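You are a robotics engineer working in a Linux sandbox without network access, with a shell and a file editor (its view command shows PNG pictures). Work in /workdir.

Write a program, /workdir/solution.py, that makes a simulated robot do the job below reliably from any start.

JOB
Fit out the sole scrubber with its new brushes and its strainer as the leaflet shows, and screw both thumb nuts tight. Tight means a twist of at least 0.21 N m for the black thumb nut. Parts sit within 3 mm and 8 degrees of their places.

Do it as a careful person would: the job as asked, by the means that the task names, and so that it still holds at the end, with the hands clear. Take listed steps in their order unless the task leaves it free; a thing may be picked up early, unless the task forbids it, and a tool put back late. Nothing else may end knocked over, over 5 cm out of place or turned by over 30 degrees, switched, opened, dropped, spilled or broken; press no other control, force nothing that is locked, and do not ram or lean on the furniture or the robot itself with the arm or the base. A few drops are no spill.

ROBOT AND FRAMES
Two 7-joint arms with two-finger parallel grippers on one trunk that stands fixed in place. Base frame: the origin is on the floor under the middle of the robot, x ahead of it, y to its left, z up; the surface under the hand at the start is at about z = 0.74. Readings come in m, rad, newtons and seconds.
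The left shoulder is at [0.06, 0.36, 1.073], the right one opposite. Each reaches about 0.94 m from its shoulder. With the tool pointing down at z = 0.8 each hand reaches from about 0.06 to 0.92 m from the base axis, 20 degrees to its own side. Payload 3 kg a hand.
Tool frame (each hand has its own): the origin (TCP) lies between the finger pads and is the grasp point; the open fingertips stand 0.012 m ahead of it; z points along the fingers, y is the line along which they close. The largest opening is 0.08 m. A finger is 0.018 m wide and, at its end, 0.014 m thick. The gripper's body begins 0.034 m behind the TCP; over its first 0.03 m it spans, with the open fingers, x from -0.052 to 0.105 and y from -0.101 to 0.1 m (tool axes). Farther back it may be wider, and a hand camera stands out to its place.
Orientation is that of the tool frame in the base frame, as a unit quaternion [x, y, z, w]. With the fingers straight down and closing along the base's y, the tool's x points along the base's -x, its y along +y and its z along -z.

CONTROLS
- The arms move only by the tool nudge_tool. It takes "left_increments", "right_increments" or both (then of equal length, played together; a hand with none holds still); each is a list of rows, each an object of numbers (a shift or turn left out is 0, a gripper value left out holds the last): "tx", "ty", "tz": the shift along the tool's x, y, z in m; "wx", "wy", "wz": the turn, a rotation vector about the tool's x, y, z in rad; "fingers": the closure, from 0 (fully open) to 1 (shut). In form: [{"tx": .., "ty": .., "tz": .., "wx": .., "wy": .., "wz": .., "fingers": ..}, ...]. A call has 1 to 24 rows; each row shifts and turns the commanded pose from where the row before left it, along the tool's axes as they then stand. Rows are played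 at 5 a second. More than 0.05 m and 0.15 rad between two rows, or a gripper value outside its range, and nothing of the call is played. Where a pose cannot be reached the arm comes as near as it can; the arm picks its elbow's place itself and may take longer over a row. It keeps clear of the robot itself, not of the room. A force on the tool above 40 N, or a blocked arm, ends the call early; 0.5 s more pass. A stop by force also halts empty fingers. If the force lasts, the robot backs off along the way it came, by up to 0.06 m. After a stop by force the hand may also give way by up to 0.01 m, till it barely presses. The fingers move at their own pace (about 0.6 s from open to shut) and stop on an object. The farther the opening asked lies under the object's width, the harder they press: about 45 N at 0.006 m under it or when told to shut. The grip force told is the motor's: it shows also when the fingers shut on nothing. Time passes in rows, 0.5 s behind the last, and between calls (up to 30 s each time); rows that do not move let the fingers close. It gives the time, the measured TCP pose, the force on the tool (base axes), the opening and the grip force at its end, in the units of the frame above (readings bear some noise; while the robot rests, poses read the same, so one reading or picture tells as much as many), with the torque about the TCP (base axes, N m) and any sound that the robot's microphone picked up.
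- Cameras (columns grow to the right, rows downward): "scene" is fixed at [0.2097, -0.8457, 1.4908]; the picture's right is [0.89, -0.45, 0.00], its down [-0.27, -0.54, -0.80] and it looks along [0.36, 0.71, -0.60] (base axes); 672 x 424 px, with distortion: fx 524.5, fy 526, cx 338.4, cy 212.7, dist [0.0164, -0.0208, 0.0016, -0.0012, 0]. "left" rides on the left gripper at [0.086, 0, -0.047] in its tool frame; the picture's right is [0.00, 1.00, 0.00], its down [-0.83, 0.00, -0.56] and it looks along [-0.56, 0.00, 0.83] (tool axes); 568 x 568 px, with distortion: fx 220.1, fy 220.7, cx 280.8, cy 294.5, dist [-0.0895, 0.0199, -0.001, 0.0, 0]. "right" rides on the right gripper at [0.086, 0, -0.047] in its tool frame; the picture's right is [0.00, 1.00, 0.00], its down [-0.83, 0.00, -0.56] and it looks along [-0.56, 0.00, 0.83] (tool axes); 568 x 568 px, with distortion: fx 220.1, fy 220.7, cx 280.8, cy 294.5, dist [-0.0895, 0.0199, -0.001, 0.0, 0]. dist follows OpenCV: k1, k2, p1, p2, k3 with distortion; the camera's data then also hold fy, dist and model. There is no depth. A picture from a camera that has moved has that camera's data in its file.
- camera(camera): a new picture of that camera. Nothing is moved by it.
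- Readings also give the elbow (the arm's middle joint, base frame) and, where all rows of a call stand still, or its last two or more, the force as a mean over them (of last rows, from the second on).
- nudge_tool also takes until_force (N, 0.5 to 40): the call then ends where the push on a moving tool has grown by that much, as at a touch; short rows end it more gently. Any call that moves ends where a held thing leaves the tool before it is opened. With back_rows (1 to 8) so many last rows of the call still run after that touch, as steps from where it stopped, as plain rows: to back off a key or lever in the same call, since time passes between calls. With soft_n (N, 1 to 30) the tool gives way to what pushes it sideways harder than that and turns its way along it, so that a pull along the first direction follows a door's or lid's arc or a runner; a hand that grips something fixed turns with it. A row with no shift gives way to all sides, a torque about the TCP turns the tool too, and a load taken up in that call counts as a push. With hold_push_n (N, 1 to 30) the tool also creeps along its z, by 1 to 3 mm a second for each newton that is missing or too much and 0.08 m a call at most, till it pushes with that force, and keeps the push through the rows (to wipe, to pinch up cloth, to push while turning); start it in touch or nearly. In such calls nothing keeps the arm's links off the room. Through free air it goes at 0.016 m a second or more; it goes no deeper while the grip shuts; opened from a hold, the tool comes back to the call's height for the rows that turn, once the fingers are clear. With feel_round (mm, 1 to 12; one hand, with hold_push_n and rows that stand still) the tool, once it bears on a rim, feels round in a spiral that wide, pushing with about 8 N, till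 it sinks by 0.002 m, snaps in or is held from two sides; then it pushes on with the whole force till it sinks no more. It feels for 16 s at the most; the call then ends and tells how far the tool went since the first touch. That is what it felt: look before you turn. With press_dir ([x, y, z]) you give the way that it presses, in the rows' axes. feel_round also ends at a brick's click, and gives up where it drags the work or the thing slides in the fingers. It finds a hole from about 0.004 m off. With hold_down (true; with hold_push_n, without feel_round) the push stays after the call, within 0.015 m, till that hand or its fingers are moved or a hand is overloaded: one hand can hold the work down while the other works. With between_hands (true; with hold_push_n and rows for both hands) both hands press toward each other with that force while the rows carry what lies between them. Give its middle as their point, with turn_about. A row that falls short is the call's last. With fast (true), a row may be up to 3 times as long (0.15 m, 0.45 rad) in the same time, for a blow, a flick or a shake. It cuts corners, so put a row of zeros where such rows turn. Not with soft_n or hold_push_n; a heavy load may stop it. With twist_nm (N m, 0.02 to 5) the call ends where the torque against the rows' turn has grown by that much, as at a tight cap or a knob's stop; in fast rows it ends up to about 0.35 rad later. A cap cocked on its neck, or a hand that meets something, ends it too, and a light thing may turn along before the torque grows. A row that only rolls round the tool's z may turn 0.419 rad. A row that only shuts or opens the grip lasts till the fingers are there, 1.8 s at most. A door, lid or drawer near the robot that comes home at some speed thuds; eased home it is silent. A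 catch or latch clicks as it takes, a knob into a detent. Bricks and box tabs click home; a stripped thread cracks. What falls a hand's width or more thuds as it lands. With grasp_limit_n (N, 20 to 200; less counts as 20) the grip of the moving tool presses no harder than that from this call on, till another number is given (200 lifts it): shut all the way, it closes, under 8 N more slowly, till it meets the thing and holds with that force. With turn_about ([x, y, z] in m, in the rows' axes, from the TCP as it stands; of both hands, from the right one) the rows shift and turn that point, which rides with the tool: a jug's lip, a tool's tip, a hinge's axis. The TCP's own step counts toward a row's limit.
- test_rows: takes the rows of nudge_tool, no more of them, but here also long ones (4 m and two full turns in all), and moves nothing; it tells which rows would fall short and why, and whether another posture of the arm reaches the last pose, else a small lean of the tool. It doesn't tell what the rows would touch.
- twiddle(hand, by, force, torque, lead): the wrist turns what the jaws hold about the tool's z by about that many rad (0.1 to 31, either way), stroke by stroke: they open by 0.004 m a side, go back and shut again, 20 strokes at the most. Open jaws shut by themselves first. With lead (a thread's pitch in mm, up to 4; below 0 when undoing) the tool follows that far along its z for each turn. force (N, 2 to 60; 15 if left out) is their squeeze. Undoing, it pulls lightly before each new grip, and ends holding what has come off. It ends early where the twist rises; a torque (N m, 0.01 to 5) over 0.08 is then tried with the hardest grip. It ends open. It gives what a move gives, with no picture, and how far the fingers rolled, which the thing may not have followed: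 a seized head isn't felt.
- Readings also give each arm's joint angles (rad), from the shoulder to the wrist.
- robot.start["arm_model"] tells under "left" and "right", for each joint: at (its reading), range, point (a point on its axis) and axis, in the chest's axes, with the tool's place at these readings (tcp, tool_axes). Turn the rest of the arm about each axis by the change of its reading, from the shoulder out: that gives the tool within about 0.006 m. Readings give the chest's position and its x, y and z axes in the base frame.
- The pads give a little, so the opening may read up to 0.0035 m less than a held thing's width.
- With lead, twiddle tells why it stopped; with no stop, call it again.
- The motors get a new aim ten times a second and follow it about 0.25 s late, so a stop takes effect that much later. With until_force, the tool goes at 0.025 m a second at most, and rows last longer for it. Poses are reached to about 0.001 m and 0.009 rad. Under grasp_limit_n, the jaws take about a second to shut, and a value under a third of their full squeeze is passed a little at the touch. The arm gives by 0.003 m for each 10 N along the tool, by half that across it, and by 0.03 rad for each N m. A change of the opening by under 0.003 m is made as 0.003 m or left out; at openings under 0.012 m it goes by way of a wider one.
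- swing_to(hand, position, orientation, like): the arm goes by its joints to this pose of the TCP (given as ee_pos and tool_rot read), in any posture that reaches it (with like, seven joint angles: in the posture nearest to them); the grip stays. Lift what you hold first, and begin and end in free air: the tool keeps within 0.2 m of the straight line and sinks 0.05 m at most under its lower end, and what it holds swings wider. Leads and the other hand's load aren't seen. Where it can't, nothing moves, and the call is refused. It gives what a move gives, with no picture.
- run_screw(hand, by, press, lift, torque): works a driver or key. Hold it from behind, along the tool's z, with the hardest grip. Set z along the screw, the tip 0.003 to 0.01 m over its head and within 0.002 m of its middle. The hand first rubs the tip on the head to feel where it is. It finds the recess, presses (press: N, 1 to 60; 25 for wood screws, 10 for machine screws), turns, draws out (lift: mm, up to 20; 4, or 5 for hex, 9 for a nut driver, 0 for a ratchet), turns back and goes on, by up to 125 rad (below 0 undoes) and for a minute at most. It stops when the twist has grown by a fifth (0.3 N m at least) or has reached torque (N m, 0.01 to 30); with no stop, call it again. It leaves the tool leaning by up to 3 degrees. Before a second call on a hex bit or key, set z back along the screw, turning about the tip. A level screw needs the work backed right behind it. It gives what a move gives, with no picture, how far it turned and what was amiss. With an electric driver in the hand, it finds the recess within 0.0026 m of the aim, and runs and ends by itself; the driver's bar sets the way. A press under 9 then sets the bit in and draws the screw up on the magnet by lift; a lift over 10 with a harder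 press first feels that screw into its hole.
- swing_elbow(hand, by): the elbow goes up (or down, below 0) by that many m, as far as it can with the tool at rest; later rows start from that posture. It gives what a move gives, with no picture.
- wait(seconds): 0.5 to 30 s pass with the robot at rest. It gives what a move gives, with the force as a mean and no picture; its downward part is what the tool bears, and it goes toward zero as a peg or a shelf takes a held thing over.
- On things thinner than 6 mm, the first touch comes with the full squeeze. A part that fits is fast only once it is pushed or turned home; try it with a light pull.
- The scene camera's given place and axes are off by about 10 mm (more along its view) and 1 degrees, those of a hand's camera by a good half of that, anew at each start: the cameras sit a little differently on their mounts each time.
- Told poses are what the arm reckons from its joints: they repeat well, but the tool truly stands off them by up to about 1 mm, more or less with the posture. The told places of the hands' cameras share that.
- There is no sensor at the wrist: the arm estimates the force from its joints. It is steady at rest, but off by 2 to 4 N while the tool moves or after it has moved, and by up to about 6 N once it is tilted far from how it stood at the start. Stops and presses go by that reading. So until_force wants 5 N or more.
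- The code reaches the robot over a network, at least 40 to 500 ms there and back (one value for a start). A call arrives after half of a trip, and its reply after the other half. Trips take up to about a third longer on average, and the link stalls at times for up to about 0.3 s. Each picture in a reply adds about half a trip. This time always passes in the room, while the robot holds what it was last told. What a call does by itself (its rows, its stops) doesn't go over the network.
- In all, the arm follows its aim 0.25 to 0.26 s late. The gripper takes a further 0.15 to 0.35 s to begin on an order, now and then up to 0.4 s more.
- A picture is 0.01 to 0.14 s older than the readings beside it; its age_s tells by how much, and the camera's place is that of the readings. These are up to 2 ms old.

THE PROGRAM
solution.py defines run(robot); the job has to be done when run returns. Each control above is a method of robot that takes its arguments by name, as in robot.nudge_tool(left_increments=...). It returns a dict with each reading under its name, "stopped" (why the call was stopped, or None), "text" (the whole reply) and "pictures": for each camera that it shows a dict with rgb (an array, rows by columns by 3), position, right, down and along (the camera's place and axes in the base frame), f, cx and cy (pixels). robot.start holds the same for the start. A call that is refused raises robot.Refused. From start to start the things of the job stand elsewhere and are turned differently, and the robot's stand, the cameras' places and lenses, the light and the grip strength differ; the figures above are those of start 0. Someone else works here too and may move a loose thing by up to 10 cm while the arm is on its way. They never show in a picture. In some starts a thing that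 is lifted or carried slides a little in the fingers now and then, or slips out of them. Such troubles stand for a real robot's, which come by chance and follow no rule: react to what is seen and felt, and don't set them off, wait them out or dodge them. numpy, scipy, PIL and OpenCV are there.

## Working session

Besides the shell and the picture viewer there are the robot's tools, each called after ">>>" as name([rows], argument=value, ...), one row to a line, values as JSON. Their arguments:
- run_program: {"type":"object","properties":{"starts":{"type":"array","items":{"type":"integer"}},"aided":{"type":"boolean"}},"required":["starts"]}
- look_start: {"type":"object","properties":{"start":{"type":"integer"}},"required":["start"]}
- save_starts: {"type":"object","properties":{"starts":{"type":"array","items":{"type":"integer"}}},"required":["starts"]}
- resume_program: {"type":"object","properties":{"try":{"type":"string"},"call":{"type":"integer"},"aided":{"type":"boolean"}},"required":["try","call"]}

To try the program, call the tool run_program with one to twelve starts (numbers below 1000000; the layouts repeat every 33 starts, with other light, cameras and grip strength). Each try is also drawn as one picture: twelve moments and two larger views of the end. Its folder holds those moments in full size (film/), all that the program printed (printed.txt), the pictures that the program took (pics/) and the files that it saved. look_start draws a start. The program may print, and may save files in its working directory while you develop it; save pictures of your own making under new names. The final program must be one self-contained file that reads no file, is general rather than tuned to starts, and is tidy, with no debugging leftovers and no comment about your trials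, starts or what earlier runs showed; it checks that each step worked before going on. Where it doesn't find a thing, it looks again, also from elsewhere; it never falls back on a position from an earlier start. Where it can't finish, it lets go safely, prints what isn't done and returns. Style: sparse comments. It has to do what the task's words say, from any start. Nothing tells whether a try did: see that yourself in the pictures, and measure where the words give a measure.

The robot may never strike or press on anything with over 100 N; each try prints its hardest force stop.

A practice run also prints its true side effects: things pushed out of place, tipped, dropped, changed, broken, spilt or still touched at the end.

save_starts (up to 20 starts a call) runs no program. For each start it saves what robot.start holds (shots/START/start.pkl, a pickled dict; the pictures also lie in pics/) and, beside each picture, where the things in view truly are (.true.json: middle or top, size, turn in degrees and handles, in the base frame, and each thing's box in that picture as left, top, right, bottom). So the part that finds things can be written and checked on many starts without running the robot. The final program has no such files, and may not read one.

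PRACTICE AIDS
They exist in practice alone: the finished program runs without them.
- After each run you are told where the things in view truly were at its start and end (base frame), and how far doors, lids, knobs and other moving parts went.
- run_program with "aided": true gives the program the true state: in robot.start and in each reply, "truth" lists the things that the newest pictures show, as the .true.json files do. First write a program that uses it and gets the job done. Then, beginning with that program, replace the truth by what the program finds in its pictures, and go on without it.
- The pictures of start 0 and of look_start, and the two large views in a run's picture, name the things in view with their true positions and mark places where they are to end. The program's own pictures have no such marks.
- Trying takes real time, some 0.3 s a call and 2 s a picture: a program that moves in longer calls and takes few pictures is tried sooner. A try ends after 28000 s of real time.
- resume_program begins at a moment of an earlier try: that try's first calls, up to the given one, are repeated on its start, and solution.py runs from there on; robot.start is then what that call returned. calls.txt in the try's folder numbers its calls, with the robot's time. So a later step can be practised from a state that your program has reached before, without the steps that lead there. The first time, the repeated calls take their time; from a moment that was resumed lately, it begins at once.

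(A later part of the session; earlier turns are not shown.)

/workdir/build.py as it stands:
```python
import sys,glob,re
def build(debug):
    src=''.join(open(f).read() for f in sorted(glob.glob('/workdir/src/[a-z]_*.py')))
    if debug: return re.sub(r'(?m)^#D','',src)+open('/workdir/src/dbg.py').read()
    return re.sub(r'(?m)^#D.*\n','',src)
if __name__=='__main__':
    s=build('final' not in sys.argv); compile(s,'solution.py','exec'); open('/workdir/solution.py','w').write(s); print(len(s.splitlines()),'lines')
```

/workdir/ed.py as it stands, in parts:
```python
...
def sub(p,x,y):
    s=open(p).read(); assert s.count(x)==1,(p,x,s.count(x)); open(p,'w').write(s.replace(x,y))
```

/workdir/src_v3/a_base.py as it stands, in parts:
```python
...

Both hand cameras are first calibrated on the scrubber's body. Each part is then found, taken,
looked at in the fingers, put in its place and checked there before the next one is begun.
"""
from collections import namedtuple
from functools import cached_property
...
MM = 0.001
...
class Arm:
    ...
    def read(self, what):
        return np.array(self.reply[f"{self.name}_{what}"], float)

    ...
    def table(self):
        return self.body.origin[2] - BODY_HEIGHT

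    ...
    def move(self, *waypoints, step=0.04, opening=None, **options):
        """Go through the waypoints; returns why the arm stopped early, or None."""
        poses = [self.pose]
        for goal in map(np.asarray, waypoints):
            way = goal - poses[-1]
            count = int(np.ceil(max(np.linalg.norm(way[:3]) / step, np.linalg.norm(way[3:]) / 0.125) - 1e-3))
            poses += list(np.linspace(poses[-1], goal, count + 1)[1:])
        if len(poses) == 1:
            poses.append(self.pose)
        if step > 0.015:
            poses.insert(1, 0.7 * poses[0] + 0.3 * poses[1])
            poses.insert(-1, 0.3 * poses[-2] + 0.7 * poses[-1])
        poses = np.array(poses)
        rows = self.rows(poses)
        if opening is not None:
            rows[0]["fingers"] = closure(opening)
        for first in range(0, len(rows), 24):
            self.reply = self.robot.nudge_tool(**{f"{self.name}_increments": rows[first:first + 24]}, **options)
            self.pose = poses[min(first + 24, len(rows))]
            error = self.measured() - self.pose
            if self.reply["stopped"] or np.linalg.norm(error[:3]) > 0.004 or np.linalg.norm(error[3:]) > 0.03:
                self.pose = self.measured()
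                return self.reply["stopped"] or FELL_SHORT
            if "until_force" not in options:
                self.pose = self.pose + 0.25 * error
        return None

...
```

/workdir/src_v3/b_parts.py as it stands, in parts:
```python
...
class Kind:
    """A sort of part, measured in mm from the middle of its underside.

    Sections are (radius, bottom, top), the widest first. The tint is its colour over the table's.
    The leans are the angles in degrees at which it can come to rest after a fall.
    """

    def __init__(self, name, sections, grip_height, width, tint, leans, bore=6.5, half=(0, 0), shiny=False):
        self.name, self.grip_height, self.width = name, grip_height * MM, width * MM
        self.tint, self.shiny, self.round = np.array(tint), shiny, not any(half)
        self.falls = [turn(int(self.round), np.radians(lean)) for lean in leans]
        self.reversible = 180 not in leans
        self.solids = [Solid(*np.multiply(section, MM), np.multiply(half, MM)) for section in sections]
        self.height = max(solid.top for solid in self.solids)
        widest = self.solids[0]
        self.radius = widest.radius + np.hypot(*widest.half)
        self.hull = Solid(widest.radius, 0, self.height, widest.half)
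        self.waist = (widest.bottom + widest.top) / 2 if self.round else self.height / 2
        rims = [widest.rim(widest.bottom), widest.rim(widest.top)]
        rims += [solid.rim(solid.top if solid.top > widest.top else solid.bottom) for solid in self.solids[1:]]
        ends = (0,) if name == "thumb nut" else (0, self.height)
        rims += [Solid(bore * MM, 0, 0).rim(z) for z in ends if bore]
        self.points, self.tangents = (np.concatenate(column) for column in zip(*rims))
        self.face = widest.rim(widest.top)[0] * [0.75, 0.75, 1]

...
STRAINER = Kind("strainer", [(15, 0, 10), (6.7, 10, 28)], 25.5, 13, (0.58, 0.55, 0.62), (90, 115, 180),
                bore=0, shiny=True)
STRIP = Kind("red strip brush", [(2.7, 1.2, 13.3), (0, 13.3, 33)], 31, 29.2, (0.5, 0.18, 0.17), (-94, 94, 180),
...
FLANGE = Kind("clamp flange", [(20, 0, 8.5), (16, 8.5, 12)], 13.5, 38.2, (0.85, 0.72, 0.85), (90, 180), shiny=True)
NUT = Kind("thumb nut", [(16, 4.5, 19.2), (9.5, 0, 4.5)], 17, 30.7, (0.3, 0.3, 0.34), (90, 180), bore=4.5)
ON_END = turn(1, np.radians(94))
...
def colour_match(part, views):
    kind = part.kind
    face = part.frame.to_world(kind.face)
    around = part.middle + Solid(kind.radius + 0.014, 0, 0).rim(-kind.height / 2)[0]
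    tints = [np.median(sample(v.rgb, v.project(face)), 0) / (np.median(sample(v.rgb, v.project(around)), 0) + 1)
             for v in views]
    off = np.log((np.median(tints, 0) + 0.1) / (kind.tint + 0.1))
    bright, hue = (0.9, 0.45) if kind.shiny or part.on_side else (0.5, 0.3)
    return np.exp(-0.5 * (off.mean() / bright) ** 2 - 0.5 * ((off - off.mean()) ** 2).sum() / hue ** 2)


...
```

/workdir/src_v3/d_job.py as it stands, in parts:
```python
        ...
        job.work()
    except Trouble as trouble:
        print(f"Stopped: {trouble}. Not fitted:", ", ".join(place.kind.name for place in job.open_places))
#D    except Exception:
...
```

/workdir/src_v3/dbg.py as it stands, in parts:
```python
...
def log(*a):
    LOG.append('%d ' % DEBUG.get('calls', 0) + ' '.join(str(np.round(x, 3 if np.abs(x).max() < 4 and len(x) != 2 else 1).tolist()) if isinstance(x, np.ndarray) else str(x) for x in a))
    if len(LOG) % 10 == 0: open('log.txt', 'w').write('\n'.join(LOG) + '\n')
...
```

>>> run_program(starts=[103,116,121,122,124,125,126,127,128,129])

```text
start 103: the program ran to its end; ended at 1414 s after 624 calls; force stops 0; side effects: none; picture: runs/030_start103/film.png
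truly, at the start (base frame, m): splash disc middle [0.613, 0.389, 0.747], turned 78.0 degrees; black brush ring middle [0.463, 0.53, 0.75], turned 56.0 degrees; orange spacer middle [0.684, 0.306, 0.747], turned -121.0 degrees; blue brush ring middle [0.778, 0.157, 0.75], turned -138.0 degrees; orange spacer middle [0.618, 0.322, 0.747], turned 26.0 degrees; white brush ring middle [0.537, 0.288, 0.75], turned -142.0 degrees; clamp flange middle [0.605, 0.48, 0.746], turned 67.0 degrees; red strip brush middle [0.762, 0.293, 0.757], turned 148.0 degrees; splash disc middle [0.555, -0.303, 0.747], turned 97.0 degrees; black brush ring middle [0.666, -0.242, 0.75], turned -16.0 degrees; orange spacer middle [0.482, -0.274, 0.747], turned -44.0 degrees; blue brush ring middle [0.621, -0.464, 0.75], turned -72.0 degrees; orange spacer middle [0.747, -0.302, 0.747], turned 45.0 degrees; white brush ring middle [0.464, -0.037, 0.75], turned 26.0 degrees; clamp flange middle [0.744, -0.211, 0.746], turned 45.0 degrees; red strip brush middle [0.444, 0.09, 0.757], turned -175.0 degrees
truly, at the end (base frame, m): splash disc middle [0.635, 0.132, 0.797], turned 68.0 degrees; black brush ring middle [0.635, 0.132, 0.814], turned 36.0 degrees; orange spacer middle [0.635, 0.132, 0.865], turned -130.0 degrees; blue brush ring middle [0.635, 0.132, 0.848], turned -137.0 degrees; orange spacer middle [0.635, 0.132, 0.831], turned 17.0 degrees; white brush ring middle [0.635, 0.132, 0.882], turned -132.0 degrees; clamp flange middle [0.635, 0.133, 0.898], turned 62.0 degrees; red strip brush middle [0.636, 0.075, 0.796], turned 90.0 degrees; splash disc middle [0.635, -0.032, 0.797], turned 102.0 degrees; black brush ring middle [0.635, -0.032, 0.814], turned -6.0 degrees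; blue brush ring middle [0.635, -0.031, 0.848], turned -62.0 degrees; orange spacer middle [0.635, -0.031, 0.831], turned 32.0 degrees; white brush ring middle [0.635, -0.032, 0.882], turned 26.0 degrees; clamp flange middle [0.635, -0.032, 0.898], turned 55.0 degrees; red strip brush middle [0.636, 0.025, 0.796], turned 90.0 degrees; drain strainer middle [0.557, 0.05, 0.794], turned 104.0 degrees

start 116: the program ran to its end; ended at 1338 s after 616 calls; force stops 0; side effects: none; picture: runs/030_start116/film.png
truly, at the start (base frame, m): splash disc middle [0.473, 0.023, 0.747], turned -156.0 degrees; black brush ring middle [0.859, 0.389, 0.75], turned -29.0 degrees; orange spacer middle [0.737, 0.366, 0.747], turned -20.0 degrees; blue brush ring middle [0.77, 0.256, 0.75], turned -53.0 degrees; orange spacer middle [0.51, 0.317, 0.747], turned -159.0 degrees; white brush ring middle [0.615, 0.39, 0.75], turned 98.0 degrees; clamp flange middle [0.377, 0.377, 0.746], turned 169.0 degrees; red strip brush middle [0.758, 0.086, 0.757], turned -41.0 degrees; splash disc middle [0.476, -0.071, 0.747], turned -12.0 degrees; black brush ring middle [0.779, -0.187, 0.75], turned 61.0 degrees; orange spacer middle [0.711, -0.205, 0.747], turned 30.0 degrees; blue brush ring middle [0.596, -0.149, 0.75], turned -57.0 degrees; orange spacer middle [0.39, -0.282, 0.747], turned -59.0 degrees; white brush ring middle [0.651, -0.355, 0.75], turned -17.0 degrees; clamp flange middle [0.447, -0.211, 0.746], turned -31.0 degrees; red strip brush middle [0.759, -0.042, 0.757], turned -77.0 degrees
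truly, at the end (base frame, m): splash disc middle [0.635, 0.182, 0.797], turned -146.0 degrees; black brush ring middle [0.635, 0.182, 0.814], turned -26.0 degrees; blue brush ring middle [0.635, 0.182, 0.848], turned -53.0 degrees; orange spacer middle [0.635, 0.018, 0.865], turned -158.0 degrees; white brush ring middle [0.635, 0.182, 0.882], turned 99.0 degrees; clamp flange middle [0.634, 0.183, 0.898], turned 171.0 degrees; red strip brush middle [0.636, 0.126, 0.796], turned -90.0 degrees; splash disc middle [0.635, 0.018, 0.797], turned -11.0 degrees; black brush ring middle [0.635, 0.018, 0.814], turned 72.0 degrees; blue brush ring middle [0.635, 0.018, 0.848], turned -57.0 degrees; white brush ring middle [0.635, 0.018, 0.882], turned -7.0 degrees; clamp flange middle [0.635, 0.018, 0.898], turned -31.0 degrees; red strip brush middle [0.634, 0.075, 0.796], turned -89.0 degrees; drain strainer middle [0.558, 0.101, 0.794], turned -147.0 degrees; black thumb nut middle [0.635, 0.182, 0.914], turned -3.0 degrees; black thumb nut middle [0.635, 0.018, 0.914], turned 42.0 degrees

start 121: the program ran to its end; ended at 1719 s after 648 calls; force stops 0; side effects: none; picture: runs/030_start121/film.png
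truly, at the start (base frame, m): splash disc middle [0.555, 0.3, 0.747], turned 48.0 degrees; black brush ring middle [0.497, 0.18, 0.75], turned 115.0 degrees; orange spacer middle [0.656, 0.177, 0.747], turned -6.0 degrees; blue brush ring middle [0.788, 0.227, 0.75], turned -28.0 degrees; orange spacer middle [0.502, 0.107, 0.747], turned -60.0 degrees; white brush ring middle [0.457, -0.014, 0.75], turned -72.0 degrees; clamp flange middle [0.73, 0.131, 0.746], turned 37.0 degrees; red strip brush middle [0.555, 0.439, 0.757], turned 93.0 degrees; splash disc middle [0.789, -0.271, 0.747], turned -82.0 degrees; black brush ring middle [0.654, -0.482, 0.75], turned -143.0 degrees; orange spacer middle [0.756, -0.05, 0.747], turned 23.0 degrees; blue brush ring middle [0.358, -0.231, 0.75], turned -121.0 degrees; orange spacer middle [0.694, -0.273, 0.747], turned 27.0 degrees; white brush ring middle [0.871, -0.421, 0.75], turned 34.0 degrees; clamp flange middle [0.558, -0.517, 0.746], turned -149.0 degrees; red strip brush middle [0.803, -0.519, 0.757], turned 106.0 degrees
truly, at the end (base frame, m): splash disc middle [0.635, 0.032, 0.797], turned 44.0 degrees; black brush ring middle [0.635, 0.032, 0.814], turned 128.0 degrees; blue brush ring middle [0.635, 0.031, 0.848], turned -38.0 degrees; white brush ring middle [0.635, -0.132, 0.882], turned -75.0 degrees; clamp flange middle [0.635, 0.031, 0.898], turned 18.0 degrees; red strip brush middle [0.636, -0.026, 0.796], turned 90.0 degrees; splash disc middle [0.635, -0.132, 0.797], turned -72.0 degrees; black brush ring middle [0.635, -0.132, 0.814], turned -133.0 degrees; orange spacer middle [0.635, -0.132, 0.865], turned -128.0 degrees; blue brush ring middle [0.635, -0.132, 0.848], turned -110.0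 degrees; orange spacer middle [0.634, -0.132, 0.831], turned 67.0 degrees; white brush ring middle [0.635, 0.032, 0.882], turned 49.0 degrees; clamp flange middle [0.635, -0.132, 0.898], turned -134.0 degrees; red strip brush middle [0.634, -0.075, 0.796], turned 90.0 degrees; drain strainer middle [0.558, -0.05, 0.794], turned -31.0 degrees; black thumb nut middle [0.635, 0.032, 0.914], turned 88.0 degrees

start 122: the program ran to its end; ended at 1365 s after 609 calls; force stops 0; side effects: none; picture: runs/030_start122/film.png
truly, at the start (base frame, m): splash disc middle [0.886, 0.427, 0.747], turned 167.0 degrees; black brush ring middle [0.625, 0.607, 0.75], turned 2.0 degrees; orange spacer middle [0.811, 0.474, 0.747], turned 9.0 degrees; blue brush ring middle [0.57, 0.382, 0.75], turned 167.0 degrees; orange spacer middle [0.688, 0.437, 0.747], turned -142.0 degrees; white brush ring middle [0.446, 0.573, 0.75], turned -160.0 degrees; clamp flange middle [0.75, 0.382, 0.746], turned 91.0 degrees; red strip brush middle [0.783, 0.285, 0.757], turned 45.0 degrees; splash disc middle [0.377, -0.002, 0.747], turned -103.0 degrees; black brush ring middle [0.73, -0.125, 0.75], turned -42.0 degrees; orange spacer middle [0.791, -0.229, 0.747], turned -76.0 degrees; blue brush ring middle [0.626, -0.103, 0.75], turned 112.0 degrees; orange spacer middle [0.454, -0.068, 0.747], turned 126.0 degrees; white brush ring middle [0.452, -0.266, 0.75], turned -153.0 degrees; clamp flange middle [0.633, -0.368, 0.746], turned -140.0 degrees; red strip brush middle [0.755, -0.002, 0.757], turned -142.0 degrees
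truly, at the end (base frame, m): splash disc middle [0.635, 0.068, 0.797], turned 167.0 degrees; black brush ring middle [0.635, 0.232, 0.814], turned -8.0 degrees; blue brush ring middle [0.635, 0.232, 0.848], turned 127.0 degrees; white brush ring middle [0.635, 0.232, 0.882], turned -170.0 degrees; clamp flange middle [0.634, 0.232, 0.898], turned 91.0 degrees; red strip brush middle [0.634, 0.175, 0.796], turned 90.0 degrees; splash disc middle [0.635, 0.232, 0.797], turned -93.0 degrees; black brush ring middle [0.635, 0.068, 0.814], turned -35.0 degrees; orange spacer middle [0.635, 0.068, 0.865], turned -66.0 degrees; blue brush ring middle [0.635, 0.068, 0.848], turned 112.0 degrees; white brush ring middle [0.635, 0.068, 0.882], turned -143.0 degrees; clamp flange middle [0.635, 0.068, 0.898], turned -135.0 degrees; red strip brush middle [0.636, 0.125, 0.796], turned 90.0 degrees; drain strainer middle [0.557, 0.151, 0.794], turned 57.0 degrees; black thumb nut middle [0.635, 0.232, 0.914], turned 131.0 degrees; black thumb nut middle [0.635, 0.068, 0.914], turned -86.0 degrees

start 124: the program ran to its end; ended at 1277 s after 550 calls; force stops 0; side effects: none; picture: runs/030_start124/film.png
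truly, at the start (base frame, m): splash disc middle [0.466, -0.045, 0.747], turned -144.0 degrees; black brush ring middle [0.649, 0.305, 0.75], turned -88.0 degrees; orange spacer middle [0.705, 0.434, 0.747], turned 104.0 degrees; blue brush ring middle [0.751, 0.189, 0.75], turned -72.0 degrees; orange spacer middle [0.373, 0.324, 0.747], turned 19.0 degrees; white brush ring middle [0.551, 0.199, 0.75], turned -91.0 degrees; clamp flange middle [0.561, 0.396, 0.746], turned 134.0 degrees; red strip brush middle [0.357, 0.105, 0.757], turned -31.0 degrees; splash disc middle [0.766, 0.053, 0.747], turned -65.0 degrees; black brush ring middle [0.459, -0.158, 0.75], turned 24.0 degrees; orange spacer middle [0.7, -0.466, 0.747], turned -4.0 degrees; blue brush ring middle [0.528, -0.349, 0.75], turned -64.0 degrees; orange spacer middle [0.727, -0.032, 0.747], turned 57.0 degrees; white brush ring middle [0.628, -0.49, 0.75], turned -108.0 degrees; clamp flange middle [0.372, -0.449, 0.746], turned 119.0 degrees; red strip brush middle [0.73, -0.244, 0.757], turned -5.0 degrees
truly, at the end (base frame, m): splash disc middle [0.634, -0.132, 0.797], turned -144.0 degrees; black brush ring middle [0.635, 0.032, 0.814], turned -98.0 degrees; blue brush ring middle [0.635, 0.032, 0.848], turned -82.0 degrees; white brush ring middle [0.635, 0.032, 0.882], turned -101.0 degrees; clamp flange middle [0.635, 0.033, 0.898], turned 124.0 degrees; red strip brush middle [0.636, -0.025, 0.796], turned -90.0 degrees; splash disc middle [0.635, 0.032, 0.797], turned -84.0 degrees; black brush ring middle [0.635, -0.132, 0.814], turned 24.0 degrees; orange spacer middle [0.635, -0.132, 0.831], turned 7.0 degrees; blue brush ring middle [0.635, -0.132, 0.848], turned -53.0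 degrees; orange spacer middle [0.635, -0.132, 0.865], turned 68.0 degrees; white brush ring middle [0.635, -0.132, 0.882], turned -98.0 degrees; clamp flange middle [0.634, -0.132, 0.898], turned 128.0 degrees; red strip brush middle [0.634, -0.075, 0.796], turned -90.0 degrees; drain strainer middle [0.557, -0.051, 0.794], turned 142.0 degrees; black thumb nut middle [0.635, 0.032, 0.914], turned 80.0 degrees

start 125: the program ran to its end; ended at 1299 s after 569 calls; force stops 0; side effects: none; picture: runs/030_start125/film.png
truly, at the start (base frame, m): splash disc middle [0.758, 0.377, 0.747], turned -19.0 degrees; black brush ring middle [0.652, 0.294, 0.75], turned 32.0 degrees; orange spacer middle [0.75, 0.26, 0.747], turned 176.0 degrees; blue brush ring middle [0.773, -0.028, 0.75], turned 16.0 degrees; orange spacer middle [0.643, 0.155, 0.747], turned -82.0 degrees; white brush ring middle [0.506, 0.13, 0.75], turned 91.0 degrees; clamp flange middle [0.457, 0.416, 0.746], turned 78.0 degrees; red strip brush middle [0.781, 0.145, 0.757], turned 92.0 degrees; splash disc middle [0.374, -0.23, 0.747], turned -27.0 degrees; black brush ring middle [0.809, -0.112, 0.75], turned 7.0 degrees; orange spacer middle [0.581, -0.245, 0.747], turned 76.0 degrees; blue brush ring middle [0.732, -0.444, 0.75], turned 92.0 degrees; orange spacer middle [0.796, -0.251, 0.747], turned -145.0 degrees; white brush ring middle [0.64, -0.451, 0.75], turned -119.0 degrees; clamp flange middle [0.695, -0.267, 0.746], turned 6.0 degrees; red strip brush middle [0.426, -0.085, 0.757], turned 178.0 degrees
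truly, at the end (base frame, m): splash disc middle [0.635, -0.132, 0.797], turned -27.0 degrees; black brush ring middle [0.635, 0.032, 0.814], turned 22.0 degrees; blue brush ring middle [0.635, -0.132, 0.848], turned 64.0 degrees; white brush ring middle [0.635, 0.032, 0.882], turned 100.0 degrees; clamp flange middle [0.635, 0.033, 0.898], turned 62.0 degrees; red strip brush middle [0.634, -0.075, 0.796], turned 89.0 degrees; splash disc middle [0.635, 0.032, 0.797], turned -12.0 degrees; black brush ring middle [0.635, -0.132, 0.814], turned 48.0 degrees; blue brush ring middle [0.635, 0.032, 0.848], turned 106.0 degrees; orange spacer middle [0.635, -0.132, 0.831], turned -138.0 degrees; white brush ring middle [0.635, -0.132, 0.882], turned -109.0 degrees; clamp flange middle [0.635, -0.133, 0.898], turned 46.0 degrees; red strip brush middle [0.636, -0.024, 0.796], turned -90.0 degrees; drain strainer middle [0.557, -0.051, 0.794], turned 161.0 degrees; black thumb nut middle [0.635, 0.032, 0.914], turned -91.0 degrees

start 126: the program ran to its end; ended at 1247 s after 583 calls; force stops 0; side effects: none; picture: runs/030_start126/film.png
truly, at the start (base frame, m): splash disc middle [0.684, 0.422, 0.747], turned -176.0 degrees; black brush ring middle [0.589, 0.392, 0.75], turned -66.0 degrees; orange spacer middle [0.738, 0.12, 0.747], turned -57.0 degrees; blue brush ring middle [0.476, 0.365, 0.75], turned -109.0 degrees; orange spacer middle [0.757, 0.005, 0.747], turned -96.0 degrees; white brush ring middle [0.474, 0.111, 0.75], turned 85.0 degrees; clamp flange middle [0.469, 0.254, 0.746], turned -50.0 degrees; red strip brush middle [0.548, 0.492, 0.757], turned -51.0 degrees; splash disc middle [0.577, -0.212, 0.747],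 turned -136.0 degrees; black brush ring middle [0.898, -0.146, 0.75], turned -161.0 degrees; orange spacer middle [0.479, -0.124, 0.747], turned -173.0 degrees; blue brush ring middle [0.461, 0.012, 0.75], turned 168.0 degrees; orange spacer middle [0.718, -0.174, 0.747], turned -90.0 degrees; white brush ring middle [0.654, -0.468, 0.75], turned 36.0 degrees; clamp flange middle [0.575, -0.324, 0.746], turned -72.0 degrees; red strip brush middle [0.783, -0.297, 0.757], turned -162.0 degrees
truly, at the end (base frame, m): splash disc middle [0.635, 0.132, 0.797], turned 171.0 degrees; black brush ring middle [0.635, 0.133, 0.814], turned -75.0 degrees; blue brush ring middle [0.635, 0.132, 0.848], turned -118.0 degrees; white brush ring middle [0.635, 0.133, 0.882], turned 85.0 degrees; clamp flange middle [0.635, 0.133, 0.898], turned -59.0 degrees; red strip brush middle [0.636, 0.076, 0.796], turned -90.0 degrees; splash disc middle [0.635, -0.031, 0.797], turned -126.0 degrees; black brush ring middle [0.634, -0.032, 0.814], turned -177.0 degrees; blue brush ring middle [0.635, -0.031, 0.848], turned 168.0 degrees; white brush ring middle [0.635, -0.031, 0.882], turned 47.0 degrees; clamp flange middle [0.635, -0.031, 0.898], turned -61.0 degrees; red strip brush middle [0.636, 0.025, 0.796], turned -90.0 degrees; drain strainer middle [0.557, 0.051, 0.794], turned -166.0 degrees; black thumb nut middle [0.635, 0.132, 0.914], turned 126.0 degrees; black thumb nut middle [0.635, -0.032, 0.914], turned 126.0 degrees

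start 127: the program ran to its end; ended at 1228 s after 561 calls; force stops 0; side effects: none; picture: runs/030_start127/film.png
truly, at the start (base frame, m): splash disc middle [0.774, 0.103, 0.747], turned -92.0 degrees; black brush ring middle [0.42, 0.172, 0.75], turned 30.0 degrees; orange spacer middle [0.82, 0.171, 0.747], turned -172.0 degrees; blue brush ring middle [0.411, 0.339, 0.75], turned -140.0 degrees; orange spacer middle [0.913, 0.35, 0.747], turned 58.0 degrees; white brush ring middle [0.748, 0.283, 0.75], turned 77.0 degrees; clamp flange middle [0.711, 0.494, 0.746], turned 99.0 degrees; red strip brush middle [0.624, 0.28, 0.757], turned -155.0 degrees; splash disc middle [0.756, -0.059, 0.747], turned -70.0 degrees; black brush ring middle [0.42, -0.331, 0.75], turned 151.0 degrees; orange spacer middle [0.471, -0.142, 0.747], turned -28.0 degrees; blue brush ring middle [0.845, -0.404, 0.75], turned 81.0 degrees; orange spacer middle [0.635, -0.175, 0.747], turned -69.0 degrees; white brush ring middle [0.698, -0.345, 0.75], turned -171.0 degrees; clamp flange middle [0.687, -0.239, 0.746], turned 108.0 degrees; red strip brush middle [0.806, -0.262, 0.757], turned -49.0 degrees
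truly, at the end (base frame, m): splash disc middle [0.635, 0.132, 0.797], turned -81.0 degrees; black brush ring middle [0.635, 0.132, 0.814], turned 27.0 degrees; blue brush ring middle [0.635, 0.133, 0.848], turned -150.0 degrees; white brush ring middle [0.634, 0.133, 0.882], turned 65.0 degrees; clamp flange middle [0.635, 0.133, 0.898], turned 89.0 degrees; red strip brush middle [0.636, 0.075, 0.796], turned -89.0 degrees; splash disc middle [0.635, -0.032, 0.797], turned -10.0 degrees; black brush ring middle [0.636, -0.032, 0.814], turned 161.0 degrees; blue brush ring middle [0.635, -0.032, 0.848], turned 90.0 degrees; orange spacer middle [0.635, -0.032, 0.865], turned -109.0 degrees; white brush ring middle [0.635, -0.032, 0.882], turned -160.0 degrees; clamp flange middle [0.635, -0.032, 0.898], turned 118.0 degrees; red strip brush middle [0.634, 0.025, 0.796], turned -90.0 degrees; drain strainer middle [0.557, 0.051, 0.794], turned 137.0 degrees; black thumb nut middle [0.635, 0.132, 0.914], turned 23.0 degrees; black thumb nut middle [0.635, -0.032, 0.914], turned 116.0 degrees

start 128: the program ran to its end; ended at 1247 s after 557 calls; force stops 0; side effects: none; picture: runs/030_start128/film.png
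truly, at the start (base frame, m): splash disc middle [0.371, 0.278, 0.747], turned -117.0 degrees; black brush ring middle [0.628, 0.347, 0.75], turned 177.0 degrees; orange spacer middle [0.781, 0.416, 0.747], turned 35.0 degrees; blue brush ring middle [0.635, 0.142, 0.75], turned -164.0 degrees; orange spacer middle [0.746, 0.181, 0.747], turned -60.0 degrees; white brush ring middle [0.656, 0.252, 0.75], turned -79.0 degrees; clamp flange middle [0.508, 0.2, 0.746], turned -151.0 degrees; red strip brush middle [0.405, 0.037, 0.757], turned 176.0 degrees; splash disc middle [0.517, -0.375, 0.747], turned 35.0 degrees; black brush ring middle [0.796, -0.422, 0.75], turned -107.0 degrees; orange spacer middle [0.626, -0.452, 0.747], turned -102.0 degrees; blue brush ring middle [0.422, -0.515, 0.75], turned -129.0 degrees; orange spacer middle [0.749, -0.278, 0.747], turned 102.0 degrees; white brush ring middle [0.745, -0.518, 0.75], turned 154.0 degrees; clamp flange middle [0.605, -0.265, 0.746], turned -166.0 degrees; red strip brush middle [0.68, -0.346, 0.757], turned 159.0 degrees
truly, at the end (base frame, m): splash disc middle [0.635, 0.032, 0.797], turned -127.0 degrees; black brush ring middle [0.635, 0.032, 0.814], turned 167.0 degrees; blue brush ring middle [0.635, 0.032, 0.848], turned -102.0 degrees; white brush ring middle [0.635, 0.032, 0.882], turned -87.0 degrees; clamp flange middle [0.635, 0.033, 0.898], turned -160.0 degrees; red strip brush middle [0.636, -0.075, 0.796], turned 90.0 degrees; splash disc middle [0.635, -0.132, 0.797], turned 44.0 degrees; black brush ring middle [0.635, -0.133, 0.814], turned -97.0 degrees; blue brush ring middle [0.635, -0.132, 0.848], turned -109.0 degrees; orange spacer middle [0.635, -0.132, 0.831], turned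 118.0 degrees; white brush ring middle [0.635, -0.132, 0.882], turned 164.0 degrees; clamp flange middle [0.635, -0.132, 0.898], turned 154.0 degrees; red strip brush middle [0.636, -0.025, 0.796], turned 90.0 degrees; drain strainer middle [0.558, -0.05, 0.794], turned 85.0 degrees; black thumb nut middle [0.635, 0.032, 0.914], turned -41.0 degrees

start 129: the program ran to its end; ended at 1527 s after 726 calls; force stops 0; side effects: none; picture: runs/030_start129/film.png
truly, at the start (base frame, m): splash disc middle [0.488, 0.217, 0.747], turned -171.0 degrees; black brush ring middle [0.717, 0.487, 0.75], turned 64.0 degrees; orange spacer middle [0.918, 0.378, 0.747], turned -171.0 degrees; blue brush ring middle [0.389, 0.263, 0.75], turned -177.0 degrees; orange spacer middle [0.346, 0.387, 0.747], turned 122.0 degrees; white brush ring middle [0.684, 0.374, 0.75], turned -172.0 degrees; clamp flange middle [0.567, 0.385, 0.746], turned 18.0 degrees; red strip brush middle [0.74, 0.192, 0.757], turned -167.0 degrees; splash disc middle [0.451, 0.072, 0.747], turned -162.0 degrees; black brush ring middle [0.792, -0.386, 0.75], turned 177.0 degrees; orange spacer middle [0.582, -0.374, 0.747], turned -88.0 degrees; blue brush ring middle [0.477, -0.317, 0.75], turned -111.0 degrees; orange spacer middle [0.406, -0.006, 0.747], turned 151.0 degrees; white brush ring middle [0.515, -0.195, 0.75], turned -109.0 degrees; clamp flange middle [0.841, -0.268, 0.746], turned -24.0 degrees; red strip brush middle [0.629, -0.165, 0.757], turned -133.0 degrees
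truly, at the end (base frame, m): splash disc middle [0.635, 0.132, 0.797], turned 174.0 degrees; black brush ring middle [0.635, 0.132, 0.814], turned 54.0 degrees; blue brush ring middle [0.635, 0.132, 0.848], turned 173.0 degrees; white brush ring middle [0.635, 0.132, 0.882], turned 178.0 degrees; clamp flange middle [0.635, 0.133, 0.898], turned 8.0 degrees; red strip brush middle [0.634, 0.075, 0.796], turned -90.0 degrees; splash disc middle [0.635, -0.031, 0.797], turned -167.0 degrees; black brush ring middle [0.635, -0.032, 0.814], turned -173.0 degrees; blue brush ring middle [0.635, -0.032, 0.848], turned -102.0 degrees; white brush ring middle [0.636, -0.032, 0.882], turned -99.0 degrees; clamp flange middle [0.635, -0.032, 0.898], turned -50.0 degrees; red strip brush middle [0.636, 0.025, 0.796], turned -90.0 degrees; drain strainer middle [0.558, 0.05, 0.794], turned -104.0 degrees; black thumb nut middle [0.635, 0.132, 0.914], turned -56.0 degrees; black thumb nut middle [0.635, -0.032, 0.914], turned -17.0 degrees
```

```bash
cd /workdir && python ev.py 030; for r in runs/030_*; do echo $r $(grep -c "twiddle" $r/log.txt) $(grep twiddle $r/log.txt | awk '{print $NF}' | wc -l); done; grep twiddle runs/030_start103/log.txt
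```

```text
== runs/030_start103 
77 strainer l12 (0.81,0.00) y-170 t30>30 r0 peck peck peck 
170 splash disc l0 (0.61,0.39) y0 t0>0 r0 SHORT [0.477, -0.621, 1.036, -0.002, 0.0, 0.002] [0.48, -0.62, 1.04, 0; 
539 thumb nut r2 (0.81,-0.09) y0 t0>0 r0 thud MISHAP it slipped from the fingers; i S1/1
== runs/030_start116 
221 black ring l1 (0.86,0.39) y-10 t-10>-10 r0 DESCENT [0.6, -0.2, 18.3, 1.1, -4.0, 5.5] [0.1, -0.6, 0.5]; MISHAP something is in the hand's way; i S13/13 
572 thumb nut r1 (0.86,-0.20) y10 t-15>-15 r0 STAGE
== runs/030_start121 
103 red strip brush l0 (0.59,0.44) y3 t10>10 r0 peck 
400 white ring l0 (0.46,-0.01) y-10 t0>0 r0 MISHAP it slipped from the fingers; i i i S6/6 
595 thumb nut l4 (0.64,0.11) y-90 t-15>-15 r0 STAGE 
612 thumb nut l0 (0.65,0.18) y-40 t0>0 r0 peck peck
== runs/030_start122 
77 strainer l0 (0.78,0.09) y-10 t0>0 r0 peck 
129 red strip brush r17 (0.78,-0.03) y-52 t5>5 r0 DESCENT [-0.8, 1.2, 14.9, 4.4, -1.3, -6.1] [-0.3, -0.6, 1.7]; MISHAP something is in the hand's way; i S17/17
== runs/030_start124 

== runs/030_start125 
101 red strip brush l1 (0.42,-0.12) y-92 t10>10 r0 peck 
373 spacer l0 (0.64,0.16) y-60 t-5>-5 r0 peck 
425 white ring l0 (0.51,0.13) y-20 t0>0 r0 peck 
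528 thumb nut r1 (0.39,-0.40) y0 t0>0 r0 peck peck
== runs/030_start126 
228 black ring r7 (0.90,-0.15) y20 t-30>-30 r0 peck 
405 white ring r0 (0.65,-0.47) y0 t0>0 r0 peck 
512 thumb nut l0 (0.78,0.32) y0 t0>0 r0 peck peck peck
== runs/030_start127 
102 red strip brush l2 (0.64,0.25) y-65 t5>5 r0 peck
== runs/030_start128 
518 thumb nut r0 (0.40,-0.24) y0 t0>0 r0 peck peck
== runs/030_start129 
180 splash disc l0 (0.45,0.07) y-10 t0>0 r0 gap-24.6 MISHAP the fingers did not close on it; i S15/15 
307 spacer r0 (0.58,-0.37) y0 t0>0 r0 MISHAP it slipped from the fingers; i i i i i S12/12 
638 thumb nut l0 (0.54,0.49) y0 t0>0 r0 peck peck 
679 thumb nut l5 (0.72,0.04) y0 t15>15 r-8 STAGE
runs/030_start103 8 8
runs/030_start116 8 8
runs/030_start121 8 8
runs/030_start122 8 8
runs/030_start124 8 8
runs/030_start125 8 8
runs/030_start126 8 8
runs/030_start127 8 8
runs/030_start128 8 8
runs/030_start129 8 8
531  twiddle None 19.722 [0.635, 0.132, 0.925] 0.0476
532  twiddle None 15.708 [0.634, 0.132, 0.922] 0.0473
533  twiddle the twist at the wrist rose to the torque asked for 4.084 [0.635, 0.132, 0.921] 0.0462
534  twiddle the twist at the wrist rose to the torque asked for 0.017 [0.635, 0.131, 0.921] 0.0482
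615  twiddle None 17.628 [0.635, -0.032, 0.927] 0.0462
616  twiddle None 15.708 [0.636, -0.032, 0.925] 0.047
617  twiddle the twist at the wrist rose to the torque asked for 5.445 [0.635, -0.032, 0.924] 0.0462
618  twiddle the twist at the wrist rose to the torque asked for 0.017 [0.636, -0.032, 0.924] 0.0482
```

View /workdir/runs/030_start103/film.png

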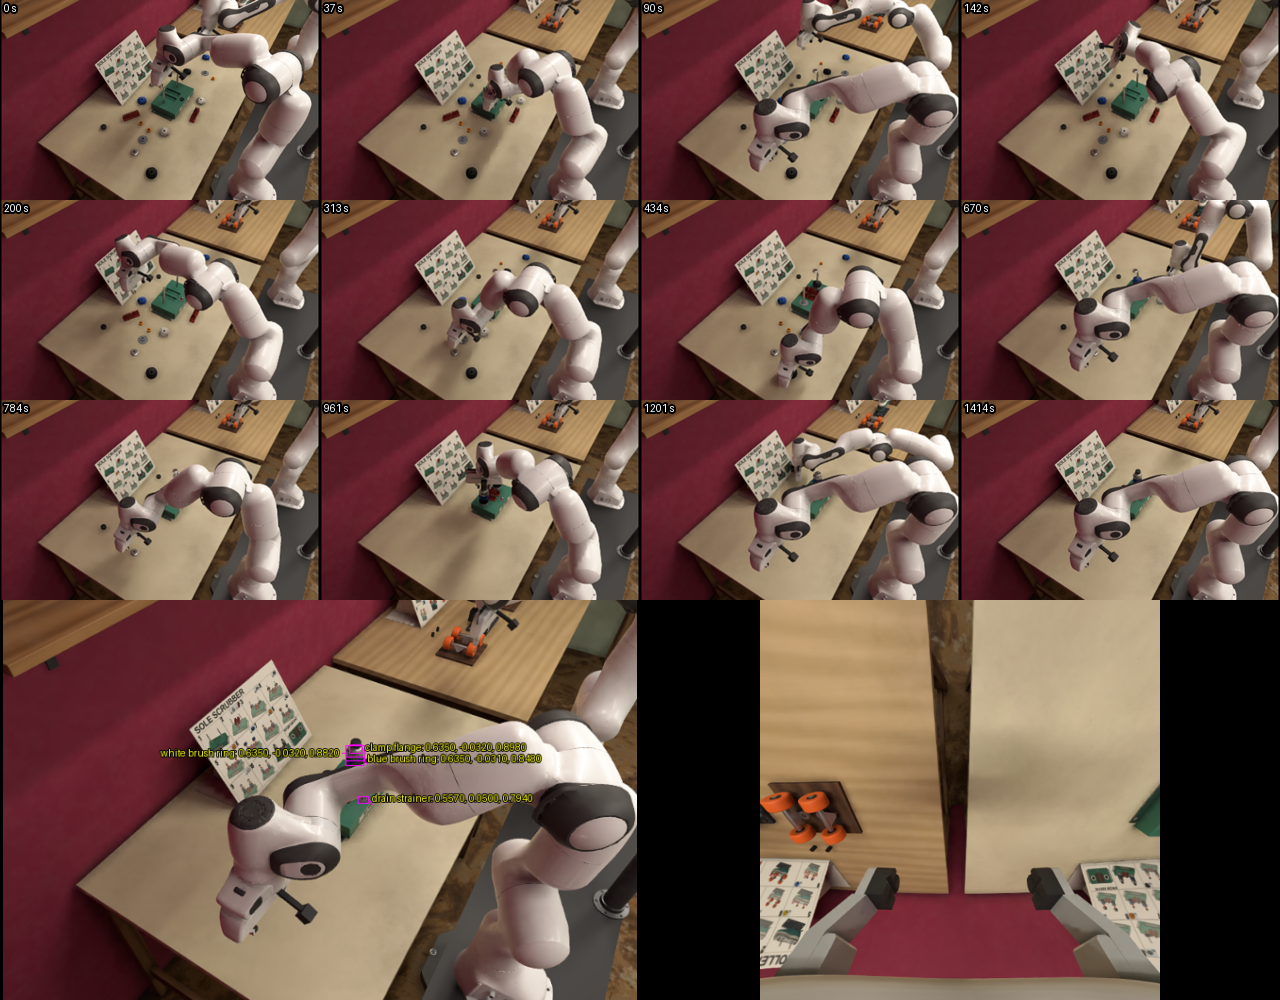

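```bash
cd /workdir && sed -n '/^535/,$p' runs/030_start103/log.txt | head -5; tail -22 runs/030_start103/log.txt; grep -n -B1 -A6 "SHORT" runs/030_start103/log.txt | cut -c1-400
```

```text
533  twiddle the twist at the wrist rose to the torque asked for 4.084 [0.635, 0.132, 0.921] 0.0462
534  twiddle the twist at the wrist rose to the torque asked for 0.017 [0.635, 0.131, 0.921] 0.0482
539  seated 0.45 0.24
539 thumb nut right 2.2 [0.809, -0.089, 0.757, 0.0, 0.0, 0.0] [0.636, -0.032, 0.924, 0.175, 0.0, 0.0] Place
543  look 0.56 [0.2, -0.4] q [0.4, 1.1, -0.0, 0.8, 0.0, 1.2, 0.3] w 1
548  gap 0.1 [0.1, -0.9, 0.023] 36.9
550   SOUND heard: thud
550   STOP stopped in row 6 (right hand): the held thing left the tool; the commanded pose is now the measured one
550   TRAVEL stopped in row 6 (right hand): the held thing left the tool; the commanded pose is now the measured one [0.805, -0.091, 0.946, -0.0, 0.0, -0.006] [0.636, -0.032, 0.98, 0.175, 0.0, 0.0]
552  MISHAP it slipped from the fingers
596  inspect thumb nut [807.9, -90.3] 2 0:0.49 89:0.27 180:0.28 true []
596 survey 1 of 1
596 thumb nut right 2.1 [0.808, -0.09, 0.757, 0.524, 0.0, 0.0] [0.636, -0.032, 0.924, 0.175, 0.0, 0.0] Place
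599  look 0.53 [0.3, -0.4] q [0.3, 1.1, 0.1, 0.8, -0.1, 1.2, -0.2] w 3
604  gap -0.7 [-0.2, -0.0, 0.723] 37.3
608  body [-0.4, -0.4] 0.0006 q [0.4, 0.4, 0.1, 1.7, -0.0, 1.0, 0.4] w 2
612  in [0.0, 0.0] [0.4, 0.8, 7.6] 10 [0.0, -1.8, 0.6]
615  twiddle None 17.628 [0.635, -0.032, 0.927] 0.0462
616  twiddle None 15.708 [0.636, -0.032, 0.925] 0.047
617  twiddle the twist at the wrist rose to the torque asked for 5.445 [0.635, -0.032, 0.924] 0.0462
618  twiddle the twist at the wrist rose to the torque asked for 0.017 [0.636, -0.032, 0.924] 0.0482
623  seated 0.49 0.25
27-170 splash disc left 0.0 [0.614, 0.387, 0.757, 0.0, 0.0, 0.0] [0.635, 0.132, 0.889, -0.175, 0.0, 0.0] Place
28:171   SHORT [0.477, -0.621, 1.036, -0.002, 0.0, 0.002] [0.48, -0.62, 1.04, 0.0, 0.0, 0.0] []
29-171   unwind [-0.326, -0.129, -0.229, 2.309, -0.033, 0.958, -0.532]
30-177  look 0.63 [-0.2, 0.7] q [-0.1, 0.4, 0.1, 2.2, -0.1, 0.6, -0.0] w 3
31-182  gap -0.2 [-0.5, 0.4, -0.877] 36.8
32-186  body [-0.1, 0.1] 0.0003 q [0.1, 0.3, 0.3, 1.9, -0.1, 0.9, 0.3] w 6
33-194  in [0.0, 0.0] [0.2, -0.2, 81.9] 106 [-0.2, 0.3, 2.0]
34-201  seated 0.47 0.28
```

```bash
cd /workdir && for f in runs/02[6-9]_*/log.txt runs/030_*/log.txt; do awk -v f=$f '/Place$|STAGE$/{h=$0} /held thing left/ && /STOP/{s=1} /TRAVEL stopped/ && /held/{t=$0} /MISHAP it slipped/{sub(/.*measured one/,"",t); print f, substr(h,1,70), "|", substr(t,1,30); t=""}' $f; done | sed 's/runs\///; s/\/log.txt//' | cut -c1-170
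```

```text
027_start11 1099 clamp flange right 101.4 [0.637, -0.222, 0.762, 1.222, -0.611, 0. |  [0.638, -0.223, 0.792, 1.219,
027_start11 1221 clamp flange right 101.5 [0.618, -0.233, 0.762, 1.396, -0.611, 0. |  [0.618, -0.235, 0.927, 1.396,
028_start100 566 thumb nut right 0.0 [0.804, -0.339, 0.758, 0.0, 0.0, 0.0] [0.634,  |  [0.752, -0.306, 0.98, -0.004,
028_start119 288 spacer left 0.0 [0.693, 0.203, 0.754, 0.0, 0.0, 0.0] [0.684, 0.033 |  [0.693, 0.203, 0.896, -0.0, -
028_start119 660 clamp flange left 1.5 [0.852, 0.15, 0.756, -0.349, -0.262, 0.0] [0 |  [0.851, 0.15, 0.944, -0.347, 
028_start123 187 red strip brush left 0.5 [0.738, 0.434, 0.773, -0.22, 0.175, 0.0]  |  [0.723, 0.376, 0.98, -0.168, 
028_start130 376 blue ring right 0.0 [0.728, -0.235, 0.753, 0.0, 0.0, 0.0] [0.635,  | 
028_start131 320 black ring right 0.0 [0.632, -0.395, 0.753, 0.0, 0.0, 0.0] [0.635, |  [0.632, -0.261, 0.981, 0.052,
029_start110 475 white ring right 0.0 [0.713, -0.317, 0.754, 0.0, 0.0, 0.0] [0.635, |  [0.713, -0.317, 0.875, 0.002,
029_start112 415 spacer right 2.5 [0.84, -0.105, 0.756, -0.175, -0.262, 0.0] [0.635 |  [0.841, -0.104, 0.868, -0.172
029_start112 645 thumb nut left 0.5 [0.735, 0.097, 0.759, -0.175, 0.175, 0.0] [0.77 |  [0.735, 0.097, 0.791, -0.175,
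029_start99 129 red strip brush right 13.8 [0.804, -0.153, 0.772, -1.294, 0.175, 0 |  [0.788, -0.13, 0.981, -1.033,
029_start99 452 white ring left 0.0 [0.535, 0.32, 0.754, 0.0, 0.0, 0.0] [0.684, 0. | 
030_start103 539 thumb nut right 2.2 [0.809, -0.089, 0.757, 0.0, 0.0, 0.0] [0.636,  |  [0.805, -0.091, 0.946, -0.0, 
030_start121 400 white ring left 0.1 [0.458, -0.014, 0.754, -0.175, 0.0, 0.0] [0.63 |  [0.458, -0.015, 0.785, -0.174
030_start129 307 spacer right 0.0 [0.583, -0.374, 0.755, 0.0, 0.0, 0.0] [0.636, -0. | 
```

```bash
cd /workdir && cat ed.py; grep -l "NOT SEATED" runs/*/log.txt; awk 'length>120 && !/^#D/{print FILENAME": "FNR": "length}' src/[a-d]_*.py; grep -A8 "^376 blue ring" runs/028_start130/log.txt | cut -c1-200; grep -A7 "^307 spacer" runs/030_start129/log.txt | cut -c1-200;  grep -A7 "^452 white" runs/029_start99/log.txt | cut -c1-200; python - <<'EOF'
import glob,re,numpy as np
v=[]
for f in glob.glob('runs/0[23][089]_*/log.txt'):
    for l in open(f):
        w=l.split()
        if w[1]=='seated': v.append((float(w[2]),float(w[3])))
v=np.array(v); ok=(v[:,0]>np.maximum(0.18,v[:,1])); print(len(v),(~ok).sum(),v[~ok], np.percentile(v[:,0],[0,1,5,50]), np.percentile(v[:,0]-v[:,1],[0,1,5,50]))
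EOF
```

```text
c='src/c_plan.py'; d='src/d_job.py'; b='src/b_parts.py'; a='src/a_base.py'
def sub(p,x,y):
    s=open(p).read(); assert s.count(x)==1,(p,x,s.count(x)); open(p,'w').write(s.replace(x,y))
376 blue ring right 0.0 [0.728, -0.235, 0.753, 0.0, 0.0, 0.0] [0.635, -0.032, 0.889, 0.175, 0.0, 0.0] Place
379  look 0.42 [0.2, -0.4] q [0.5, 0.7, -0.3, 1.7, 0.3, 0.8, 0.0] w 15
384  gap 0.3 [-0.0, -0.4, -0.304] 31.8
385   STOP stopped in row 2 (right hand): the held thing left the tool; the commanded pose is now the measured one
388  MISHAP it slipped from the fingers
432  inspect blue ring [727.6, -235.5] 2 0:0.43 89:0.25 true []
432 survey 9 of 9
432 blue ring right 0.0 [0.727, -0.235, 0.753, 0.0, 0.0, 0.0] [0.635, -0.032, 0.889, 0.175, 0.0, 0.0] Place
435  look 0.46 [0.2, -0.4] q [0.4, 0.7, -0.3, 1.7, 0.2, 0.8, 0.0] w 12
307 spacer right 0.0 [0.583, -0.374, 0.755, 0.0, 0.0, 0.0] [0.636, -0.032, 0.89, 0.175, 0.0, 0.0] Place
310  look 0.47 [-0.4, 0.5] q [-0.3, 0.3, 0.2, 2.3, -0.1, 0.5, 0.1] w 9
315  gap 0.1 [-0.3, 0.6, -0.153] 34.0
316   STOP stopped in row 2 (right hand): the held thing left the tool; the commanded pose is now the measured one
319  MISHAP it slipped from the fingers
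362  inspect spacer [346.1, 387.7] 2 0:0.38 89:0.28 true []
362   unwind [-1.068, -0.672, 1.569, 3.009, 1.101, 0.476, 0.798]
371  inspect spacer [917.8, 379.5] 2 0:0.58 89:0.14 true []
452 white ring left 0.0 [0.535, 0.32, 0.754, 0.0, 0.0, 0.0] [0.684, 0.083, 0.889, -0.175, 0.0, 0.0] Place
455  look 0.41 [-0.4, -0.2] q [-0.4, 0.2, 0.5, 2.5, -0.2, 0.5, 0.2] w 15
460  gap -1.3 [0.2, -0.6, -0.233] 33.4
461   STOP stopped in row 2 (left hand): the held thing left the tool; the commanded pose is now the measured one
464  MISHAP it slipped from the fingers
501  inspect white ring [1025.9, 233.0] 0 0:0.00 89:0.00 true []
501  inspect white ring [1018.8, -254.3] 0 0:0.00 89:0.00 true []
507  inspect white ring [636.0, -172.1] 2 0:0.00 89:0.18 true []
620 0 [] [0.22 0.24 0.27 0.47] [0.01   0.0819 0.12   0.2   ]
```

```bash
cd /workdir && cat > p4.py <<'EOF'
from ed import *
sub(a,'''Both hand cameras are first calibrated on the scrubber's body. Each part is then found, taken,
looked at in the fingers, put in its place and checked there before the next one is begun.
''','''Both hand cameras are first calibrated on the scrubber's body. Each part is then found, taken,
felt into its place and checked there before the next one is begun. A part that has moved or
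fallen is sought again and, where need be, first set upright on a free spot of the table.
''')
sub(a,"count = int(np.ceil(max(np.linalg.norm(way[:3]) / step, np.linalg.norm(way[3:]) / 0.125) - 1e-3))",
      "count = int(np.ceil(max(np.linalg.norm(way[:3]) / step, np.abs(way[3:]).sum() / 0.135) - 1e-3))")
sub(b,'''    Sections are (radius, bottom, top), the widest first. The tint is its colour over the table's.
    The leans are the angles in degrees at which it can come to rest after a fall.
    """

    def __init__(self, name, sections, grip_height, width, tint, leans, bore=6.5, half=(0, 0), shiny=False):
        self.name, self.grip_height, self.width = name, grip_height * MM, width * MM
        self.tint, self.shiny, self.round = np.array(tint), shiny, not any(half)
''','''    Sections are (radius, bottom, top), the widest first. The tint is its colour over the table's;
    on a patchy part it changes much with the view. The leans are the angles in degrees at which it
    can come to rest after a fall. A blind bore shows on the underside only.
    """

    def __init__(self, name, sections, grip_height, width, tint, leans, bore=6.5, blind=False, half=(0, 0),
                 patchy=False):
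        self.name, self.grip_height, self.width = name, grip_height * MM, width * MM
        self.tint, self.patchy, self.round = np.array(tint), patchy, not any(half)
''')
sub(b,'''        ends = (0,) if name == "thumb nut" else (0, self.height)
''','''        ends = (0,) if blind else (0, self.height)
''')
s=open(b).read().replace("shiny=True","patchy=True").replace("kind.shiny","kind.patchy"); open(b,'w').write(s)
sub(b,'''NUT = Kind("thumb nut", [(16, 4.5, 19.2), (9.5, 0, 4.5)], 17, 30.7, (0.3, 0.3, 0.34), (90, 180), bore=4.5)''',
'''NUT = Kind("thumb nut", [(16, 4.5, 19.2), (9.5, 0, 4.5)], 17, 30.7, (0.3, 0.3, 0.34), (90, 180), bore=4.5, blind=True)''')
sub(d,"    except Trouble as trouble:\n        print(f\"Stopped","    except (Trouble, robot.Refused) as trouble:\n        print(f\"Stopped")
EOF
python p4.py && python build.py && grep -n "shiny" src/*.py; awk 'length>120 && !/^#D/{print FILENAME": "FNR": "length}' src/[a-d]_*.py; cat e2.py | head -60
```

```text
1377 lines

_carry_out, _carry = Job.carry_out, Job.carry
def carry_out(self, plan):
    DEBUG['plan'] = plan; _carry_out(self, plan)
def carry(self, arm, goal):
    rng = DEBUG.setdefault('rng', np.random.default_rng(int(self.robot.start['left_ee_pos'][0] * 1e4) + SEED)); plan = DEBUG['plan']
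    key = (plan.part.kind, len(self.fitted))
    if plan.place and key not in DEBUG.setdefault('dropped', set()):
        DEBUG['dropped'].add(key)
        if rng.random() < (0.8 if plan.part.kind in (STRIP, NUT, STRAINER) else 0.5 if plan.part.kind in (FLANGE, DISC) else 0.2):
            arm.move(raised(arm.pose, 0.03), step=0.015); p = at_height(arm.pose, 0.93); arm.move(p)
            q = p.copy(); q[4] = rng.choice([-0.3, 0.8]) if abs(p[3]) < 1 else p[4]; q[5] = rng.choice([-1, 1]) * rng.uniform(0.4, 0.7)
            if clearances(arm, q[None], OPEN, self.fixtures(arm)).min() < 0.02 or stretch(arm, q) > 0.71: q[5] *= -1
            if clearances(arm, q[None], OPEN, self.fixtures(arm)).min() > 0.02 and stretch(arm, q) < 0.71: arm.move(q)
            arm.fingers(OPEN); arm.move(p); log('TIPPED', plan.part.kind.name)
            raise Mishap('injected')
    _carry(self, arm, goal)
Job.carry_out, Job.carry = carry_out, carry
SEED = 0
```

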